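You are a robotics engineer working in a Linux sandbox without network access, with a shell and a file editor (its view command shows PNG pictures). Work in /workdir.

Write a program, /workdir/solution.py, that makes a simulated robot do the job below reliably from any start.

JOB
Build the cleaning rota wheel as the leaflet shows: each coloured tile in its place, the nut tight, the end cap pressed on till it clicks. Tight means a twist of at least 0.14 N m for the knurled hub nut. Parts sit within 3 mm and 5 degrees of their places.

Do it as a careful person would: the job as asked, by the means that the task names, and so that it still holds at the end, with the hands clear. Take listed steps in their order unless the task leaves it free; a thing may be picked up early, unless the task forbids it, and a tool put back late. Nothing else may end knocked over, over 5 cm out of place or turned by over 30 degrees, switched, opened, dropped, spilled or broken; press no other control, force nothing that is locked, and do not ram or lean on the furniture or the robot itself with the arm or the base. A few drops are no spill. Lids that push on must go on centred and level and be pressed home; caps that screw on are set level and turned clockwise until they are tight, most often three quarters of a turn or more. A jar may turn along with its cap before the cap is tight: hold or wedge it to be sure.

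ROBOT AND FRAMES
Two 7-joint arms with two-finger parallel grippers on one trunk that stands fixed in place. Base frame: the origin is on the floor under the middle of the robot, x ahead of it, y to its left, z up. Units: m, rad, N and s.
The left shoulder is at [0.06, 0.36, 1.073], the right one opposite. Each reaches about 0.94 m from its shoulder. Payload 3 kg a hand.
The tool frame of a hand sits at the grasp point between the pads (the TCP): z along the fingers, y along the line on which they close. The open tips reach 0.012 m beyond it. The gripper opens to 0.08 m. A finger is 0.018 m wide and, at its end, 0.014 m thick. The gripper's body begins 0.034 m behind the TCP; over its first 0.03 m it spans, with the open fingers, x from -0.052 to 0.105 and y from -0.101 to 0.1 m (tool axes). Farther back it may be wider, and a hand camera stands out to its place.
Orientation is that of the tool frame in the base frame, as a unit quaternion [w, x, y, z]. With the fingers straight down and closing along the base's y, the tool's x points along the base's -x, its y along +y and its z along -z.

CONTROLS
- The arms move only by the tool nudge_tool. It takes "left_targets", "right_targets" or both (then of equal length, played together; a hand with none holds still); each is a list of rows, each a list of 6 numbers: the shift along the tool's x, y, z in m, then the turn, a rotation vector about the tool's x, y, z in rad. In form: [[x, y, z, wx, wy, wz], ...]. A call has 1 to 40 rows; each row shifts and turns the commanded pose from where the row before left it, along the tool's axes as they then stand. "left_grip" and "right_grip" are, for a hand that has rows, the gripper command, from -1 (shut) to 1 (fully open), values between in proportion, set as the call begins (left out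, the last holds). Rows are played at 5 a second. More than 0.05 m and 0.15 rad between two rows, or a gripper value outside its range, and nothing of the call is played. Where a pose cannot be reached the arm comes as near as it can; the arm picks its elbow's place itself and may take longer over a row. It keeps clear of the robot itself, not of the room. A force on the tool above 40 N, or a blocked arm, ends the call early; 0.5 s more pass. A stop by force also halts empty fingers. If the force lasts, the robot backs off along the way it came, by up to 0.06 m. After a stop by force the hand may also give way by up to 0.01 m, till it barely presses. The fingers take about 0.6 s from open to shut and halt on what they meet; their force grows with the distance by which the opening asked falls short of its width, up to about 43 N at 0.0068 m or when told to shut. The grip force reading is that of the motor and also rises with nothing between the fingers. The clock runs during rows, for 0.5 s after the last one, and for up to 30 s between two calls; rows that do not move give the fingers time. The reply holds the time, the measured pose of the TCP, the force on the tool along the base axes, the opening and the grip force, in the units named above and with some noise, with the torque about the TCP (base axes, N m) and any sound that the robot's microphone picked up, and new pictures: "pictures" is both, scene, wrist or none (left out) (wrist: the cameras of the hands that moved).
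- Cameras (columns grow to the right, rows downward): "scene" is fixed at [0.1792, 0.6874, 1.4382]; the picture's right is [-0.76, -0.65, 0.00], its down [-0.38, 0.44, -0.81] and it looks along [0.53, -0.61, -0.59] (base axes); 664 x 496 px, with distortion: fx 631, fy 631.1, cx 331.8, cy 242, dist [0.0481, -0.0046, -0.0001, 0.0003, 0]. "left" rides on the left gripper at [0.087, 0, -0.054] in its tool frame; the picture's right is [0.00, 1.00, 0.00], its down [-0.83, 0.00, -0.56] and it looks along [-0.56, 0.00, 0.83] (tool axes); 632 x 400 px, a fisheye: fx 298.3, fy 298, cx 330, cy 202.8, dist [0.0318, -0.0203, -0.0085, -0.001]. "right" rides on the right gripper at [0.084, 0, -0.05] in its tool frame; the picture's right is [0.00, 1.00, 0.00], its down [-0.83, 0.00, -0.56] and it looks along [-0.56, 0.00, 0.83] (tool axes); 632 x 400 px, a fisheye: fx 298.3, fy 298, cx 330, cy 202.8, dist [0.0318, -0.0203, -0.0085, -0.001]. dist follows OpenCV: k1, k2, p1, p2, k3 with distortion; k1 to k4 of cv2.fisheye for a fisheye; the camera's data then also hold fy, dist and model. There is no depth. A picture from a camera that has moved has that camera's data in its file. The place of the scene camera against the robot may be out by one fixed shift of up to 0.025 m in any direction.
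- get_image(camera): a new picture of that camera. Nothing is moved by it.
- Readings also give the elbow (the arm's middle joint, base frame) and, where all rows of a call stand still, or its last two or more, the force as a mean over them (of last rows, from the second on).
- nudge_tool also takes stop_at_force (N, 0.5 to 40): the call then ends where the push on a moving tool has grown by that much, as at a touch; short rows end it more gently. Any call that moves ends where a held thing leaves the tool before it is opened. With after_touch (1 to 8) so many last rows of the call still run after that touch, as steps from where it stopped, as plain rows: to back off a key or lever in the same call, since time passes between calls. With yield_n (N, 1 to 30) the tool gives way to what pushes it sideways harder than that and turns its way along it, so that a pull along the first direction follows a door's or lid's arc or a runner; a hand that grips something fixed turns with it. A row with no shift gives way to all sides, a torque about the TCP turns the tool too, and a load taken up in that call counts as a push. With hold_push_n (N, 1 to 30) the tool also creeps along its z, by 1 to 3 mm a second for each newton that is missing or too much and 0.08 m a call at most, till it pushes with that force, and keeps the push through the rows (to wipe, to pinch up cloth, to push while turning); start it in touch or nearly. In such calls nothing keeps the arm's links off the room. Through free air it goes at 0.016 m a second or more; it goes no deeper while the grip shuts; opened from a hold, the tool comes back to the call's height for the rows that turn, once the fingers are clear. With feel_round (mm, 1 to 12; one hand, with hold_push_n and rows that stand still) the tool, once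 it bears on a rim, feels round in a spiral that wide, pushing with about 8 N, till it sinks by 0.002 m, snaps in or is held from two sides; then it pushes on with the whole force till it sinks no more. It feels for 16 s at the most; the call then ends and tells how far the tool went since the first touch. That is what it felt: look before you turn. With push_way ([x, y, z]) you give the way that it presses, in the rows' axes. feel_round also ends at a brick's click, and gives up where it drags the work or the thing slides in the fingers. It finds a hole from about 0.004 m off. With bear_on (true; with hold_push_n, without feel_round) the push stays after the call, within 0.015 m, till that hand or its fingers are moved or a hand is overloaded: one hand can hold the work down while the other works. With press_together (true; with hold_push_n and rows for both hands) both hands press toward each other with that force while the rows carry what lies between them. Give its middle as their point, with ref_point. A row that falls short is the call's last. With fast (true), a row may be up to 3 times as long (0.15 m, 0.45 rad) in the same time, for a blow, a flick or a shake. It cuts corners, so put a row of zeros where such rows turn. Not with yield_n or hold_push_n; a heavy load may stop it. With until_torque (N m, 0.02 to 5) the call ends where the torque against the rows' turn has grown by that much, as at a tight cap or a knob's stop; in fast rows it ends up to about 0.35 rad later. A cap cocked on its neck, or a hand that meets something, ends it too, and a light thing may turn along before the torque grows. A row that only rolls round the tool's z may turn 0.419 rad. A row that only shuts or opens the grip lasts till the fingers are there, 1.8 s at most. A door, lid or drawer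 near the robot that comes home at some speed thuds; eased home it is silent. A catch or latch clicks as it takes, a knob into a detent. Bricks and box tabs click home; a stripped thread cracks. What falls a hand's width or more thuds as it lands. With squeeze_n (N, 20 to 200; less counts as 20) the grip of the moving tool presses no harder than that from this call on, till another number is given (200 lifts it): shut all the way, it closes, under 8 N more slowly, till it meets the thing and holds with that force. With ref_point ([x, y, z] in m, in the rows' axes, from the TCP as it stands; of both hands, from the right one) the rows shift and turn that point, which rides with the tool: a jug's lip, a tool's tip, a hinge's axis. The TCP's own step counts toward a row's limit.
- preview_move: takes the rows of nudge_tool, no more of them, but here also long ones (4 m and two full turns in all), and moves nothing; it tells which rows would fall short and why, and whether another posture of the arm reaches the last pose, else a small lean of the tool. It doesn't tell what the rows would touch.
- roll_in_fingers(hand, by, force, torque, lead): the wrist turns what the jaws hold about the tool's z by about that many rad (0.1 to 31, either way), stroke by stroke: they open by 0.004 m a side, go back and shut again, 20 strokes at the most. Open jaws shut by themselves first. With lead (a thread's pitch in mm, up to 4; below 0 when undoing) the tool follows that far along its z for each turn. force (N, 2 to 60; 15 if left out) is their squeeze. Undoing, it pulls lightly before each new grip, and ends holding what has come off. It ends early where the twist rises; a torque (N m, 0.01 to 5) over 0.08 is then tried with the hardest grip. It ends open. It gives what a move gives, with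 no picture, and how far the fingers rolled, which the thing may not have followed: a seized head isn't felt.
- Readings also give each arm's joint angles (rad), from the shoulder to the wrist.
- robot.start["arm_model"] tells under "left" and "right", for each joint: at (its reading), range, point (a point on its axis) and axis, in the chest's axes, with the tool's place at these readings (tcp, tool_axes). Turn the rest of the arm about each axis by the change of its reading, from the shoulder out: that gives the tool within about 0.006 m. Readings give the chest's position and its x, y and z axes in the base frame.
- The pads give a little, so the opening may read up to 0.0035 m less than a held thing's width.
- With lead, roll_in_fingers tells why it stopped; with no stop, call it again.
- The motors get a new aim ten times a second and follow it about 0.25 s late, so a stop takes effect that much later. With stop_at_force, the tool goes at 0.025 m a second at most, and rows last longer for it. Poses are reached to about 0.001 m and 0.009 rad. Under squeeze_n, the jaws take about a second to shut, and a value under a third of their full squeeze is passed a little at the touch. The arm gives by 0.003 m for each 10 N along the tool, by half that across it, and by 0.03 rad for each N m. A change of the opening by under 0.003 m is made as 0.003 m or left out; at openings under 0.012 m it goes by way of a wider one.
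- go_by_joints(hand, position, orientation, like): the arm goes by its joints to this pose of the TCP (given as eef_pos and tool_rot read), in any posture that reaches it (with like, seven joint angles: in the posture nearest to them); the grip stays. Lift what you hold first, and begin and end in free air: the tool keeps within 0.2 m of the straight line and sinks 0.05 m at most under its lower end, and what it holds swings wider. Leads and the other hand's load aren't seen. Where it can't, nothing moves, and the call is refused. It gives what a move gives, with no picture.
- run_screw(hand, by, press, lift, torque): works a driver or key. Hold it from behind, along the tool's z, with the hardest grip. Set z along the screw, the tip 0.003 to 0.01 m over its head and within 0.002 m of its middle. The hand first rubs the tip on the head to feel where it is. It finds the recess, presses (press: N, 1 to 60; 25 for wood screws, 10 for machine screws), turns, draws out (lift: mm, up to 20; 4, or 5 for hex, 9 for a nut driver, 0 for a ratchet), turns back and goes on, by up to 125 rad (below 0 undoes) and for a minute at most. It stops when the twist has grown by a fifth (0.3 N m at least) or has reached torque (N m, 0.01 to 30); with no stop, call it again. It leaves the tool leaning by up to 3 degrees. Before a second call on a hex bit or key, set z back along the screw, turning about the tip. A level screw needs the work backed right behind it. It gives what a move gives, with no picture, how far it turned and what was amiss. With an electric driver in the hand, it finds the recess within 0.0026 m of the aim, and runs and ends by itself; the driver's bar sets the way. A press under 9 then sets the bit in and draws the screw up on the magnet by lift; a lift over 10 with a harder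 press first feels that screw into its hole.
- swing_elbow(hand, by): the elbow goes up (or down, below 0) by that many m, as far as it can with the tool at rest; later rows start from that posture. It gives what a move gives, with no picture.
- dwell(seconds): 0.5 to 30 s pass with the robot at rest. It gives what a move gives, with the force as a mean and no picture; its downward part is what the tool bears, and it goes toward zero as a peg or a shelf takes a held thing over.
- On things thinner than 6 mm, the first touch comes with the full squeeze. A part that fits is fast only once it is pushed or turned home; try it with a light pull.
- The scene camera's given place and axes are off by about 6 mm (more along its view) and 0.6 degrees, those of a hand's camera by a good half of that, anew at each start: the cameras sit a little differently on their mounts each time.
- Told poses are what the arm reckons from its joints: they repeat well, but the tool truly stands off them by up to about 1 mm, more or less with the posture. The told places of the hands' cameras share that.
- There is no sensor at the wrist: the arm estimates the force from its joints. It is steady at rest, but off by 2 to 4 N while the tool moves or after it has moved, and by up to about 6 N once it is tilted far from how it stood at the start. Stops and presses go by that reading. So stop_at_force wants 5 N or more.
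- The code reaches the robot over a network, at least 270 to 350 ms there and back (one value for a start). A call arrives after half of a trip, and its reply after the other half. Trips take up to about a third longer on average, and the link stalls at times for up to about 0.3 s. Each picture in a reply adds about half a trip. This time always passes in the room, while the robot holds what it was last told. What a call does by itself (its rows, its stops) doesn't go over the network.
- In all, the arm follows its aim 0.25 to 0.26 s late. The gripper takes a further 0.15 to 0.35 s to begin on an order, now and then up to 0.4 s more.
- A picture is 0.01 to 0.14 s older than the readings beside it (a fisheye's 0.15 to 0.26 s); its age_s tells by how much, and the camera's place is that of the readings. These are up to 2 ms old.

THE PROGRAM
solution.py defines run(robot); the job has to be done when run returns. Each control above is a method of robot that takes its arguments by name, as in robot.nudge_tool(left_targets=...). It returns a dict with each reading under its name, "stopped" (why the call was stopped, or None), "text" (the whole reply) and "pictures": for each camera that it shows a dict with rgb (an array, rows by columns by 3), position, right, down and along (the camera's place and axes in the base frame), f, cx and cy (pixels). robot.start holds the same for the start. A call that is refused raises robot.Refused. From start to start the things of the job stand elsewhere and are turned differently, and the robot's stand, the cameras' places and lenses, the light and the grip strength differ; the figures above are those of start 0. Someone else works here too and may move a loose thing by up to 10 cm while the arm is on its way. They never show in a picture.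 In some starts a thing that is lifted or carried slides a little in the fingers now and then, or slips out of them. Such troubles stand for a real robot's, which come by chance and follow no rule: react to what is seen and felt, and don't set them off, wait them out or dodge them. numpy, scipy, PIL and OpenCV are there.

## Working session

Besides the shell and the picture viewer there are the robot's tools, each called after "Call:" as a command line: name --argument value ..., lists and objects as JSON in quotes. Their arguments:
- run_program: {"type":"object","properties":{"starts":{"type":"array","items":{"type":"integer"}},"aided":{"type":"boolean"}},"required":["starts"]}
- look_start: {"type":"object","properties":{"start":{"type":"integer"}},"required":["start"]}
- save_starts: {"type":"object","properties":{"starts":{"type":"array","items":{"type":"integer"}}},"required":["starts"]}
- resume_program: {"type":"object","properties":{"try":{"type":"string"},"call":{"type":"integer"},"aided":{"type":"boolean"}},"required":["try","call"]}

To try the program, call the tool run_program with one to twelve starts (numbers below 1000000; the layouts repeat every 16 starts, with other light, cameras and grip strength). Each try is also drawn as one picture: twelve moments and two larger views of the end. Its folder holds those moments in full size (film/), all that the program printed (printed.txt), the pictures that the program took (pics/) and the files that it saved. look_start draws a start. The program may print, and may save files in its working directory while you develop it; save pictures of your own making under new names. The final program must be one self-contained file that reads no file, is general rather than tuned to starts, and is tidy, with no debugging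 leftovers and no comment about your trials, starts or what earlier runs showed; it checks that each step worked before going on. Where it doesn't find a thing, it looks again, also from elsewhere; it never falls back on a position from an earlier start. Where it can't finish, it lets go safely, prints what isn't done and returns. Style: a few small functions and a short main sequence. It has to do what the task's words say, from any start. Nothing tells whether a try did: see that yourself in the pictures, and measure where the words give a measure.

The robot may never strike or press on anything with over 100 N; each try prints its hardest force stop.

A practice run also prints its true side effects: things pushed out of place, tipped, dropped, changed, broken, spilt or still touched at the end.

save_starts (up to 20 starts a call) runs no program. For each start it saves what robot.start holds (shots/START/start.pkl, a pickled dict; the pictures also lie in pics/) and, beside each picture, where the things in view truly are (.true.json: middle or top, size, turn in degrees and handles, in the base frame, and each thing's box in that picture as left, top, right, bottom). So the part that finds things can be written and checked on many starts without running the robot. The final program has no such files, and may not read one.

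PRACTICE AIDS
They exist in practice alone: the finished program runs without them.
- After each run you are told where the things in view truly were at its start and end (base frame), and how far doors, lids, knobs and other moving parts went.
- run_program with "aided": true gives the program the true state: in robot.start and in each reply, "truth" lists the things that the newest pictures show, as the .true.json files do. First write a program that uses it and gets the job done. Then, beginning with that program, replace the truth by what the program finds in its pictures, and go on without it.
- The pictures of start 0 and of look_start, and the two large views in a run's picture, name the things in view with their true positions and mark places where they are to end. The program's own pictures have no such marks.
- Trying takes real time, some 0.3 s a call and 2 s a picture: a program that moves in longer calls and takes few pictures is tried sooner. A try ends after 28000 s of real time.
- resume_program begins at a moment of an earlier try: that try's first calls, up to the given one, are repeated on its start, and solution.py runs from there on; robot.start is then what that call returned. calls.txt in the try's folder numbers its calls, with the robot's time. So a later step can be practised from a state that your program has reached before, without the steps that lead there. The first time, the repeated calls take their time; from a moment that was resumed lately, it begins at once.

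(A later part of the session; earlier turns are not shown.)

```bash
cd /workdir; ls; ls dev; wc -l dev/*.py; cat dev/build.sh; cat dev/p1_model.py
```

```text
__pycache__
dev
pics
runs
shots
solution.py
start0
base.py
build.sh
cam.py
colours.py
fit.pkl
fitbase.py
hook.py
iktest.py
kin.py
main.py
p1_model.py
p2_vision.py
p3_arm.py
p4_job.py
showfit.py
study.py
t_find.py
t_plan.py
    29 dev/base.py
    21 dev/cam.py
    26 dev/colours.py
    79 dev/fitbase.py
    68 dev/hook.py
    16 dev/iktest.py
    33 dev/kin.py
   972 dev/main.py
   227 dev/p1_model.py
   203 dev/p2_vision.py
   158 dev/p3_arm.py
   384 dev/p4_job.py
    18 dev/showfit.py
    22 dev/study.py
    23 dev/t_find.py
    21 dev/t_plan.py
  2300 total
#!/bin/bash
cd /workdir
cat dev/p1_model.py dev/p2_vision.py dev/p3_arm.py dev/p4_job.py > dev/main.py
if [ "$1" = final ]; then cp dev/main.py solution.py; else cat dev/main.py dev/hook.py $@ > solution.py; fi
python3 -m py_compile solution.py
"""Builds the cleaning rota wheel as its leaflet shows.

Poses are 4x4 matrices in the robot's base frame. A waypoint is (x, y, z, aim, lean): the fingers
point down, leaning toward the heading `aim`, with the hand's camera on the upper side.
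"""
import itertools

import cv2
import numpy as np
from scipy.optimize import least_squares
from scipy.spatial import ConvexHull
from scipy.spatial.transform import Rotation

DEG = np.pi / 180
TABLE = 0.74                                   # height of the table's top
TABLE_X, TABLE_Y = (0.50, 1.06), (-0.55, 0.62)  # the stretch of it that is searched; a wall bounds the right
PLATE, RIB, THREAD, POST = 0.012, 0.0175, 0.071, 0.101  # heights on the rota base


class Trouble(Exception):
    """A step did not work."""


# ---------------------------------------------------------------- geometry

def frame(shift=(0, 0, 0), turn=(0, 0, 0)):
    pose = np.eye(4)
    pose[:3, :3], pose[:3, 3] = Rotation.from_rotvec(turn).as_matrix(), shift
    return pose


def twist(pose):
    """Shift and rotation vector of a pose."""
    return np.r_[pose[:3, 3], Rotation.from_matrix(pose[:3, :3]).as_rotvec()]


def between(first, second):
    return np.linalg.inv(first) @ second


def moved(pose, points):
    return np.asarray(points) @ pose[:3, :3].T + pose[:3, 3]


def raised(pose, height):
    return frame((0, 0, height)) @ pose


def heading(pose):
    return np.arctan2(pose[1, 0], pose[0, 0])


def tilt(pose):
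    return np.arccos(np.clip(pose[2, 2], -1, 1))


def levelled(pose):
    return frame(pose[:3, 3], (0, 0, heading(pose)))


def toward(angle):
    return np.array([np.cos(angle), np.sin(angle), 0.0])


def wrapped(angle):
    return (angle + np.pi) % (2 * np.pi) - np.pi


def tool_pose(waypoint):
    """The tool's pose at a waypoint, or its poses at an array of them."""
    waypoint = np.asarray(waypoint, float)
    turn = Rotation.from_euler("ZY", waypoint[..., 3:].reshape(-1, 2) * (1, -1)).as_matrix()
    pose = np.tile(np.eye(4), (len(turn), 1, 1))
    pose[:, :3, :3], pose[:, :3, 3] = turn * (1, -1, -1), waypoint[..., :3].reshape(-1, 3)
    return pose.reshape(waypoint.shape[:-1] + (4, 4))


def filled_in(route, step=0.02, turn=0.1):
    """The waypoints of a route, with more between them."""
    points = [np.asarray(route[0], float)]
    for start, end in zip(route, route[1:]):
        change = np.subtract(end, start)
        count = max(np.linalg.norm(change[:3]) / step, np.abs(change[3:]).sum() / turn, 1)
        points.extend(np.linspace(start, end, int(np.ceil(count)) + 1)[1:])
    return np.array(points)


def circle(radius, count=36):
    return np.array([radius * toward(a)[:2] for a in np.arange(count) * 2 * np.pi / count])


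def rectangle(x0, x1, y0, y1):
    return np.array([(x0, y0), (x1, y0), (x1, y1), (x0, y1)])


def at_height(outline, z):
    return np.c_[outline, np.full(len(outline), z)]


def prism(outline, low, high):
    """A convex solid, as the planes that bound it."""
    hull = ConvexHull(np.r_[at_height(outline, low), at_height(outline, high)])
    return np.unique(hull.equations.round(7), axis=0)


def placed(pose, solids):
    return [planes @ np.linalg.inv(pose) for planes in solids]


def distance(solids, points):
    """About how far each point lies outside the solids."""
    return np.min([(points @ planes[:, :3].T + planes[:, 3]).max(1) for planes in solids], axis=0)


def hidden(eye, points, solids, margin):
    """Which points a solid covers, seen from the eye."""
    covered = np.zeros(len(points), bool)
    for planes in solids:
        near = planes[:, :3] @ eye + planes[:, 3] - margin
        far = points @ planes[:, :3].T + planes[:, 3] - margin
        crossing = near / (near - far + 1e-12)
        enters = np.where(near > far, crossing, 0).max(1).clip(0)
        leaves = np.where(near < far, crossing, 1).min(1).clip(None, 1)
        covered |= enters < leaves
    return covered


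def rim(outline, z, spacing, inward=False):
    """Points along the edge of a level face, each with the way that leads off the face."""
    rows = []
    for start, end in zip(outline, np.roll(outline, -1, axis=0)):
        length = np.linalg.norm(end - start)
        out = (end - start)[::-1] * (1, -1) / length * (-1 if inward else 1)
        count = max(1, int(length / spacing))
        rows += [(*(start + (end - start) * (i + 0.5) / count), z, *out, 0) for i in range(count)]
    return np.array(rows)


def surface(outline, z, spacing=0.005):
    """Points all over a level face."""
    low, high = outline.min(0), outline.max(0)
    grid = at_height(np.mgrid[low[0]:high[0]:spacing, low[1]:high[1]:spacing].reshape(2, -1).T, z)
    return np.r_[grid[distance([prism(outline, z - 1, z + 1)], grid) < 0], rim(outline, z, spacing / 2)[:, :3]]


def hand_solids(opening):
    """Fingers, palm, wrist, the block on the hand's back and the camera, in the tool frame."""
    half = opening / 2
    solids = [prism(rectangle(-0.021, 0.021, -0.101, 0.101), -0.06, -0.034),
              prism(rectangle(-0.030, 0.030, -0.104, 0.104), -0.12, -0.06),
              prism(rectangle(-0.052, 0, -0.018, 0.018), -0.08, -0.045),
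              prism(circle(0.06, 8), -0.2, -0.105)]
    for side in (-1, 1):
        solids += [prism(rectangle(-0.009, 0.009, side * half, side * (half + 0.014)), -0.034, 0.012),
                   prism(rectangle(-0.011, 0.011, side * half, side * (half + 0.026)), -0.034, -0.012)]
    return solids + [prism(rectangle(0, 0.07, -0.008, 0.008), -0.096, -0.07),
                     prism(rectangle(0.068, 0.106, -0.017, 0.017), -0.085, -0.046)]


# ---------------------------------------------------------------- the kit

class Part:
    """A part of the kit. Its frame lies in the middle of its underside; `seat` is its place on the base."""

    def __init__(self, name, colour, tiers, seat, bore=0.0):
        self.name, self.colour, self.seat, self.bore = name, colour, seat, bore
        self.outline, self.face = tiers[0]
        self.height = tiers[-1][1]
        self.grip_depth = self.height - (tiers[0][1] if len(tiers) > 1 else 0)
        self.width = np.ptp(tiers[-1][0][:, 0])
        self.solids = [prism(outline, 0, top) for outline, top in tiers]
        self.points = np.vstack([surface(outline, top) for outline, top in tiers])
        self.edges = rim(self.outline, self.face, 0.003)
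        if bore:
            self.edges = np.r_[self.edges, rim(circle(bore, 16), self.height, 1, inward=True)]
        self.pose, self.done = None, False


def make_tile(name, colour, bearing):
    outline = np.array([(-0.022, -0.0321), (0.022, -0.0575), (0.022, 0.0575), (-0.022, 0.0321)])
    seat = frame(0.08225 * toward(bearing * DEG) + (0, 0, PLATE), (0, 0, bearing * DEG))
    return Part(name + " tile", colour, [(outline, 0.016)], seat)


def make_ring(name, colour, tiers, seat, bore=0.00435):
    return Part(name, colour, [(circle(radius), top) for radius, top in tiers], frame((0, 0, seat)), bore)


def make_base():
    """The base's frame lies under its post, with x leading away from the label."""
    plate, label = rectangle(-0.138, 0.114, -0.13, 0.13), rectangle(-0.135, -0.115, -0.121, 0.121)
    base = Part("base", (38, 9, 0.25), [(plate, PLATE)], np.eye(4))
    hexagon = circle(1 / np.cos(30 * DEG), 6)[::-1, ::-1]
    edges = [rim(plate, PLATE, 0.008), rim(label, PLATE, 0.008, inward=True)]
    edges[0] = edges[0][(edges[0][:, 3] < 0.5) | (np.abs(edges[0][:, 1]) > 0.07)]
    for apothem, inward in (0.0558, True), (0.0595, False), (0.105, True), (0.1086, False):
        edges.append(rim(hexagon * apothem, RIB, 0.008, inward))
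    spoke = rim(rectangle(0.073, 0.12, -0.0013, 0.0013), RIB, 0.008)
    spoke = spoke[spoke[:, 3] == 0]
    for bearing in np.arange(30, 360, 60) * DEG:
        edges.append(moved(frame(turn=(0, 0, bearing)), spoke.reshape(-1, 3)).reshape(-1, 6))
    base.edges = np.vstack(edges)
    ribs = base.edges[base.edges[:, 2] > PLATE, :3]
    post = [at_height(circle(0.004, 6), z) for z in np.linspace(PLATE, POST, 20)]
    base.points = np.vstack([base.points, ribs, *post])
    base.solids.append(prism(circle(0.004, 8), 0, POST))
    base.ring = hexagon * 0.1086
    return base


def make_kit():
    """The parts in the leaflet's order. A colour is (hue, its spread, least saturation), white or black."""
    return dict(
        red=make_tile("red", (4, 12, 0.3), 180),
        yellow=make_tile("yellow", (56, 12, 0.45), 240),
        blue=make_tile("blue", (221, 20, 0.35), 300),
        purple=make_tile("purple", (282, 22, 0.25), 120),
        green=make_tile("green", (123, 22, 0.25), 60),
        orange=make_tile("orange", (28, 11, 0.68), 0),
        spacer=make_ring("spacer bush", "white", [(0.019, 0.018)], PLATE),
        wheel=make_ring("room number wheel", "white", [(0.066, 0.005), (0.0175, 0.019)], 0.030),
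        disc=make_ring("week disc", (175, 18, 0.35), [(0.027, 0.012)], 0.049),
        collar=make_ring("brass collar", (42, 12, 0.58), [(0.013, 0.010)], 0.061),
        nut=make_ring("hub nut", "black", [(0.0157, 0.016)], THREAD),
        cap=make_ring("end cap", (4, 12, 0.3), [(0.009, 0.0155)], 0.087, bore=0))
```

```bash
cd /workdir; cat dev/p2_vision.py
```

```text
# ---------------------------------------------------------------- seeing

class View:
    """A picture from a hand's camera."""

    def __init__(self, picture, arm):
        self.picture, self.arm, self.tool = picture, arm, arm.pose
        self.rgb = picture["rgb"].astype(np.float32)
        axes = Rotation.from_matrix(np.array([picture[axis] for axis in ("right", "down", "along")]).T)
        self.told = frame(picture["position"], axes.as_rotvec())
        self.hand = placed(arm.pose, hand_solids(arm.opening)[:-2])

    @property
    def camera(self):
        return self.told @ self.arm.mount_error

    def pixels(self, points):
        lens, seen = self.picture, moved(np.linalg.inv(self.camera), points)
        across = np.hypot(seen[..., 0], seen[..., 1]) + 1e-12
        angle = np.arctan2(across, seen[..., 2]).clip(0, 1.3)
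        scale = angle * np.polyval([*lens["dist"][::-1], 1], angle ** 2) / across
        return seen[..., :2] * scale[..., None] * (lens["f"], lens["fy"]) + (lens["cx"], lens["cy"])

    def colours(self, pixels):
        pixels = np.atleast_2d(pixels).astype(np.float32)
        return cv2.remap(self.rgb, pixels[..., 0], pixels[..., 1], cv2.INTER_CUBIC)

    def shows(self, points, solids=()):
        """Which points lie in the picture, and not behind the hand or one of the solids."""
        pixels, eye = self.pixels(points), self.camera[:3, 3]
        shown = np.all((pixels > 4) & (pixels < np.subtract(self.rgb.shape[1::-1], 5)), axis=1)
        shown &= np.linalg.norm(pixels - (self.picture["cx"], self.picture["cy"]), axis=1) < 1.04 * self.picture["f"]
        shown[shown] = ~hidden(eye, points[shown], [*self.hand, *solids], 0.0015)
        return shown


def table_grid(z, step):
    x, y = np.mgrid[TABLE_X[0]:TABLE_X[1]:step, TABLE_Y[0]:TABLE_Y[1]:step]
    return np.dstack([x, y, np.full_like(x, z)])


def table_grey(view):
    points = table_grid(TABLE, 0.01)[:38].reshape(-1, 3)
    colours = view.colours(view.pixels(points[view.shows(points)])[None])[0]
    return np.median(colours[np.argsort(np.ptp(colours, axis=1) / (colours.max(1) + 1))[:len(colours) // 2]], axis=0)


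def likeness(view, grid, colour):
    """How well the picture has a colour, from 0 to 1, at the points of a level grid."""
    balanced = (view.colours(view.pixels(grid)).clip(1) / table_grey(view)).astype(np.float32)
    hue, saturation, value = cv2.split(cv2.cvtColor(cv2.blur(balanced, (2, 2), anchor=(0, 0)), cv2.COLOR_RGB2HSV))
    if colour == "white":
        return ((value - 1.2) / 0.5).clip(0, 1) * ((0.3 - saturation) / 0.1).clip(0, 1)
    if colour == "black":
        size = int(0.05 / (grid[1, 0, 0] - grid[0, 0, 0]))
        around = cv2.morphologyEx(value, cv2.MORPH_CLOSE, np.ones((size, size)))
        return ((0.7 - value / around) / 0.2).clip(0, 1) * ((0.7 - value) / 0.2).clip(0, 1)
    middle, spread, least = colour
    off = np.abs((hue - middle + 180) % 360 - 180) / spread
    return ((1.3 - off) / 0.5).clip(0, 1) * ((saturation - least) / 0.1 + 0.5).clip(0, 1) * (value > 0.35)


def stencil(part, turn, step):
    """Masks of a part's face and of a band round it, as they lie in a grid."""
    reach = int((np.linalg.norm(part.outline, axis=1).max() + 0.012) / step)
    cells = np.mgrid[-reach:reach + 1, -reach:reach + 1].reshape(2, -1).T * step
    local = moved(frame(turn=(0, 0, -turn)), at_height(cells, 0))
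    outside = distance([prism(part.outline, -1, 1)], local)
    face, band = outside < -0.001, (outside > 0.003) & (outside < 0.011)
    if part.name == "base":
        face &= (distance([prism(part.ring, -1, 1)], local) > 0) & (local[:, 0] > -0.114)
    return [(mask / mask.sum()).reshape(2 * reach + 1, -1).astype(np.float32) for mask in (face, band)]


def guesses(view, part, solids, rest=TABLE):
    """The likeliest poses of a part that lies flat at the height `rest`, from its colour and outline."""
    step = 0.003 if part.name == "base" else 0.002
    grid = table_grid(rest + part.face * (1 if part.colour == "white" else 0.6), step)
    shown = view.shows(grid.reshape(-1, 3), solids).reshape(grid.shape[:2]).astype(np.float32)
    alike = (likeness(view, grid, part.colour) * shown).astype(np.float32)
    turns = [0] if len(part.outline) > 4 else range(-42, 43, 3) if part.name == "base" else range(0, 360, 8)
    scores = []
    for turn in turns:
        face, band = stencil(part, turn * DEG, step)
        inside, outside, seen = (cv2.filter2D(image, -1, mask, borderType=cv2.BORDER_CONSTANT)
                                 for image, mask in ((alike, face), (alike, band), (shown, face)))
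        scores.append(inside / seen.clip(0.85) - outside)
    best, turn = np.max(scores, axis=0), np.take(turns, np.argmax(scores, axis=0))
    for _ in range(3):
        cell = np.unravel_index(best.argmax(), best.shape)
        if best[cell] < 0.3:
            return
        yield frame((*grid[cell][:2], rest), (0, 0, turn[cell] * DEG))
        best[np.linalg.norm(grid - grid[cell], axis=2) < 0.02] = 0


def find_edges(view, edges, pose, inside, reach):
    """Seeks the picture's edges up to `reach` pixels across the expected ones, leaving the colour `inside`."""
    points, out = edges[:, :3], edges[:, 3:]
    pixels = view.pixels(moved(pose, points))
    along = view.pixels(moved(pose, points + 1e-4 * np.cross((0, 0, 1), out))) - pixels
    along /= np.linalg.norm(along, axis=1, keepdims=True)
    across = along[:, ::-1] * (1, -1)
    across *= np.sign(np.sum(across * (view.pixels(moved(pose, points + 1e-4 * out)) - pixels), axis=1))[:, None]
    offsets = np.arange(-round(reach) - 2.5, round(reach) + 2.6, 0.5)
    line = pixels[:, None] + offsets[:, None] * across[:, None]
    colours = np.mean([view.colours(line + side * along[:, None]) for side in (-1.5, -0.5, 0.5, 1.5)], axis=0)
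    slope = colours[:, 5:-3] - colours[:, 3:-5]
    if inside is None:
        strength, weight = -slope @ (0.6, 0.4, 0), 1
    else:
        unlike = np.linalg.norm(colours - inside, axis=2) / (np.linalg.norm(inside) + 20)
        strength = np.linalg.norm(slope, axis=2)
        weight = np.exp(-(unlike[:, :-8] / 0.35) ** 2) * (unlike[:, 8:] > unlike[:, :-8])
    peak = (strength >= np.roll(strength, 1, axis=1)) & (strength > np.roll(strength, -1, axis=1))
    score = (strength * weight * peak * np.exp(-0.5 * (offsets[4:-4] / reach) ** 2))[:, 1:-1]
    row, best = np.arange(len(edges)), score.argmax(1) + 1
    before, top, after = (strength[row, best + shift] for shift in (-1, 0, 1))
    offset = offsets[4 + best] + 0.25 * (before - after) / np.minimum(before - 2 * top + after, -1e-6)
    return pixels + offset[:, None] * across, across, score.max(1) > 4


def fit(view, part, start, spread, solids=(), about=None, search=0.006):
    """Refines a part's pose on its edges. `spread` tells how far it may be off, along and about the axes of
    the frame `about` (its own if none). Returns the pose and the share of its edges that bear it out."""
    about = start if about is None else about
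    local, spread, state = between(about, start), np.r_[spread, 0.2], np.zeros(7)

    def pose_at(values):
        return about @ frame(values[:3], values[3:6]) @ local

    first = np.clip(search * view.picture["f"] / np.linalg.norm(view.camera[:3, 3] - start[:3, 3]), 3, 16)
    for reach in first, first * 0.7, max(first * 0.4, 2.5), 2, 2:
        pose = pose_at(state)
        edges = part.edges[view.shows(moved(pose, part.edges[:, :3]), solids)]
        if part.name == "base" and reach > 5:
            edges = edges[edges[:, 2] < RIB]
        if len(edges) < 12:
            return start, 0.0
        within = view.pixels(moved(pose, edges[:, :3] - 0.003 * edges[:, 3:]))
        inside = None if part.name == "base" else np.median(view.colours(within[None])[0], axis=0)
        pixels, across, found = find_edges(view, edges, pose, inside, reach)

        def misses(values):
            return np.sum((view.pixels(moved(pose_at(values), edges[:, :3])) - pixels) * across, axis=1) + values[6]

        slopes = np.array([misses(state + nudge) - misses(state) for nudge in np.diag(spread) * 1e-3]).T * 1e3
        for scale in np.array([0.6, 0.3, 0.2, 0.15]) * reach:
            miss = misses(state)
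            weight = found / (scale ** 2 + miss ** 2) * 0.5
            normal = slopes.T @ (slopes * weight[:, None]) + np.eye(7)
            state = state - spread * np.linalg.solve(normal, slopes.T @ (miss * weight) + state / spread)
    share = np.sum(found & (np.abs(misses(state)) < 0.7)) / max(len(edges), min(0.4 * len(part.edges), 80))
    return pose_at(state), share


ON_TABLE = (0.006, 0.006, 0.0004, 0.002, 0.002, 0.1)
ANYHOW = (0.006, 0.006, 0.006, 0.05, 0.05, 0.1)
IN_HAND = (0.004, 0.001, 0.002, 0.01, 0.03, 0.02)


def search(view, part, solids, spread=ON_TABLE, rest=TABLE):
    """The best fit of a part anywhere in a picture."""
    fits = [fit(view, part, guess, spread, solids) for guess in guesses(view, part, solids, rest)]
    return max(fits, key=lambda result: result[1], default=(None, 0.0))


def print_turn(view, part):
    """How far the print on the wheel or the week disc is turned against the part's frame."""
    angles = np.arange(360) * DEG
    wheel = part.width < 0.04

    def marks(radii):
        rings = np.array([at_height(circle(radius, 360), part.face) for radius in radii])
        shade = view.colours(view.pixels(moved(part.pose, rings))) @ (0.7, 0.3, 0)
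        ground = np.median([np.roll(shade, shift, axis=1) for shift in range(-40, 41, 4)], axis=0)
        contrast = ((shade - ground) / ground * (-1 if wheel else 1) - 0.12).clip(0, 0.5)
        shown = view.shows(moved(part.pose, rings).reshape(-1, 3)).reshape(shade.shape)
        return (contrast * shown).mean(0)

    if not wheel:
        nearly = np.angle(marks(np.linspace(0.019, 0.025, 7)) @ np.exp(4j * angles)) / 4
        return (nearly + heading(part.pose) + 45 * DEG) % (90 * DEG) - 45 * DEG - heading(part.pose)
    spokes = marks(np.r_[0.028:0.034:0.001, 0.06:0.064:0.001]).reshape(6, 60).sum(0)
    first = int(np.argmax(spokes + np.roll(spokes, 1) + np.roll(spokes, -1)))
    ink = np.roll(marks(np.linspace(0.036, 0.058, 23)), -first).reshape(6, 60)[:, 8:-8].sum(1)
    return (first + 30 + 60 * np.argmin(ink) - 180) * DEG


def find_leaflet(view):
    """The leaflet's front edge: the near side of the largest white patch."""
    grid = table_grid(TABLE, 0.004)
    shown = view.shows(grid.reshape(-1, 3)).reshape(grid.shape[:2]) & (grid[..., 1] > TABLE_Y[0] + 0.05)
    white = ((likeness(view, grid, "white") > 0.5) & shown).astype(np.uint8)
    count, labels, stats, _ = cv2.connectedComponentsWithStats(white)
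    for label in sorted(range(1, count), key=lambda i: -stats[i, cv2.CC_STAT_WIDTH])[:1]:
        if stats[label, cv2.CC_STAT_WIDTH] * 0.004 > 0.2:
            patch = labels == label
            columns = np.flatnonzero(patch.any(0))
            return grid[patch.argmax(0)[columns], columns]
    return None
```

```bash
cd /workdir; cat dev/p3_arm.py
```

```text
# ---------------------------------------------------------------- moving

class Chain:
    """An arm's kinematics, for many postures at once."""

    def __init__(self, model, chest):
        self.zero, (self.low, self.high) = np.array(model["at"]), np.array(model["range"]).T
        self.points, self.axes = np.add(model["point"], chest), np.array(model["axis"])
        self.tcp, self.turn = np.add(model["tcp"], chest), np.array(model["tool_axes"]).T
        self.mirror = np.sign(self.axes[0, 2])

    def forward(self, joints):
        turn, shift, points, axes = np.eye(3)[None], np.zeros((len(joints), 3)), [], []
        for point, axis, change in zip(self.points, self.axes, (joints - self.zero).T):
            points.append(turn @ point + shift)
            axes.append(np.broadcast_to(turn @ axis, shift.shape))
            turn = turn @ Rotation.from_rotvec(np.outer(change, axis)).as_matrix()
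            shift = points[-1] - turn @ point
        return turn @ self.tcp + shift, turn @ self.turn, np.stack(points, 1), np.stack(axes, 1)

    def step(self, joints, goals, damping):
        """One least-motion step toward the goals; also the miss before it and the joints' places."""
        tcp, turn, points, axes = self.forward(joints)
        spin = Rotation.from_matrix(goals[:, :3, :3] @ turn.transpose(0, 2, 1)).as_rotvec()
        miss = np.c_[goals[:, :3, 3] - tcp, 0.3 * spin]
        slopes = np.concatenate([np.cross(axes, tcp[:, None] - points), 0.3 * axes], 2)
        change = (slopes @ np.linalg.solve(slopes.transpose(0, 2, 1) @ slopes + damping * np.eye(6), miss[..., None]))
        change = change[..., 0] / (np.abs(change).max(1) / 0.4).clip(1)
        return (joints + change).clip(self.low, self.high), np.linalg.norm(miss, axis=1), points

    def postures(self, waypoints, wrist):
        """Elbow-up postures for the waypoints, begun from the angles `wrist` of the last joint."""
        reach = waypoints[:, :2] - self.points[0, :2]
        joints = np.tile([0, 0.7, 0, 1.5, 0, 0.9, 0], (len(waypoints), 1))
        joints[:, 0], joints[:, 6] = self.mirror * np.arctan2(reach[:, 1], reach[:, 0]), wrist
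        for damping in [1e-2] * 8 + [1e-3] * 8 + [1e-4] * 4:
            joints = self.step(joints, tool_pose(waypoints), damping)[0]
        return joints

    def strain(self, joints, routes):
        """How near the arm comes to its limits and to the wall along routes; infinite if it cannot follow."""
        worst = np.zeros(len(routes))
        for start, end in zip(np.swapaxes(routes, 0, 1), np.swapaxes(routes, 0, 1)[1:] if routes.shape[1] > 1
                              else np.swapaxes(routes, 0, 1)):
            count = int(max(np.abs(end - start)[:, :3].max() / 0.04, np.abs(end - start)[:, 3:].max() / 0.2)) + 1
            for waypoints in np.linspace(start, end, count + 1)[1:]:
                goals = tool_pose(waypoints)
                for _ in range(3):
                    joints, miss, points = self.step(joints, goals, 1e-4)
                room = np.minimum(joints - self.low, self.high - joints).min(1)
                stretch = np.linalg.norm(points[:, 5] - points[:, 0], axis=1)
                wall = points[:, 3:, 1].min(1) - TABLE_Y[0]
                cost = (((0.45 - room) / 0.2).clip(0) ** 2 + ((stretch - 0.685) / 0.015).clip(0) ** 2
                        + ((0.17 - wall) / 0.02).clip(0) ** 2 + joints[:, 2] ** 2 + 0.2 * joints[:, 4] ** 2)
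                able = (miss < 0.002) & (room > 0.1) & (stretch < 0.716) & (wall > 0.125) & (joints[:, 3] > 0.5)
                worst = np.maximum(worst, np.where(able, cost, np.inf))
        return worst

    def rate(self, routes):
        """For each route the best posture to begin it in, and its strain."""
        routes = np.array(routes, float)
        begins = np.array([self.postures(routes[:, 0], wrist) for wrist in (-2.6, -0.8, 1.0)])
        strains = np.array([self.strain(joints, routes) for joints in begins])
        return begins[strains.argmin(0), np.arange(len(routes))], strains.min(0)


class Arm:
    """One arm with its gripper and camera."""

    def __init__(self, robot, side):
        self.robot, self.side = robot, side
        self.chain = Chain(robot.start["arm_model"][side], robot.start["chest position"])
        self.shoulder = self.chain.points[0]
        self.home = np.array([0.45, 0.42 if side == "left" else -0.33, TABLE + 0.28, np.pi, 0])
        self.mount_error, self.parked = np.eye(4), False
        self.read(robot.start)

    def read(self, reply):
        w, x, y, z = reply[self.side + "_tool_rot"]
        self.pose = frame(reply[self.side + "_eef_pos"], Rotation.from_quat((x, y, z, w)).as_rotvec())
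        self.joints = np.array(reply[self.side + "_joint angles"])
        self.opening, self.force = reply[self.side + "_opening"], np.array(reply[self.side + "_force"])
        self.reply = reply
        return reply["stopped"]

    def bearing(self, point):
        """The heading from the shoulder to a point."""
        return np.arctan2(point[1] - self.shoulder[1], point[0] - self.shoulder[0])

    def nudge(self, rows, opening=None, **options):
        if opening is not None:
            options[self.side + "_grip"] = float(np.clip(opening / 0.04 - 1, -1, 1))
        options[self.side + "_targets"] = np.array(rows, float).tolist()
        return self.read(self.robot.nudge_tool(**options))

    def grip(self, opening):
        return self.nudge(np.zeros((1, 6)), opening)

    def look(self):
        self.nudge(np.zeros((1, 6)), pictures="wrist")
        return View(self.reply["pictures"][self.side], self)

    def through(self, poses, **options):
        """Moves the tool through poses that lie near each other. Returns why it stopped early, if it did."""
        for first in range(0, len(poses), 40):
            some = [self.pose, *poses[first:first + 40]]
            stopped = self.nudge([twist(between(a, b)) for a, b in zip(some, some[1:])], **options)
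            if stopped:
                return stopped
        return None

    def move(self, goal, step=0.025, **options):
        change = twist(between(self.pose, goal))
        count = int(max(np.linalg.norm(change[:3]) / step, np.linalg.norm(change[3:]) / 0.1)) + 1
        return self.through([self.pose @ frame(*(change * (i + 1) / count).reshape(2, 3)) for i in range(count)],
                            **options)

    def follow(self, route, step=0.025, **options):
        poses = tool_pose(filled_in(route, step))
        if np.linalg.norm(twist(between(self.pose, poses[0])) * (1, 1, 1, 0.3, 0.3, 0.3)) > 0.01:
            self.move(poses[0])
        return self.through(poses[1:], **options)

    def settle(self, goal, point):
        """Goes to a pose until a point that rides with the tool is there, as far as the joints' grain allows."""
        for attempt in range(6):
            stopped = self.move(goal, 0.01, stop_at_force=10)
            miss = moved(self.pose, point) - moved(goal, point)
            if stopped or np.linalg.norm(miss[:2]) < 0.0003 + 0.00005 * attempt:
                return stopped
        return None

    def rise(self, height):
        if self.pose[2, 3] < height - 0.002:
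            self.move(raised(self.pose, height - self.pose[2, 3]))

    def travel(self, waypoint, joints=None):
        """Takes the empty hand to a waypoint by way of free air. False if it cannot get there."""
        above = np.r_[waypoint[:2], max(waypoint[2], TABLE + 0.17), waypoint[3:]]
        if joints is None:
            (joints,), (strain,) = self.chain.rate([[above, waypoint]])
            if np.isinf(strain):
                return False
        self.rise(TABLE + 0.17)
        x, y, z, w = Rotation.from_matrix(tool_pose(above)[:3, :3]).as_quat().tolist()
        try:
            stopped = self.read(self.robot.go_by_joints(hand=self.side, position=above[:3].tolist(),
                                                        orientation=[w, x, y, z], like=joints.tolist()))
        except self.robot.Refused:
            return False
        self.parked = False
        return not stopped and (above[2] == waypoint[2] or not self.move(tool_pose(waypoint)))

    def park(self):
        if not self.parked:
            self.parked = self.travel(self.home)
```

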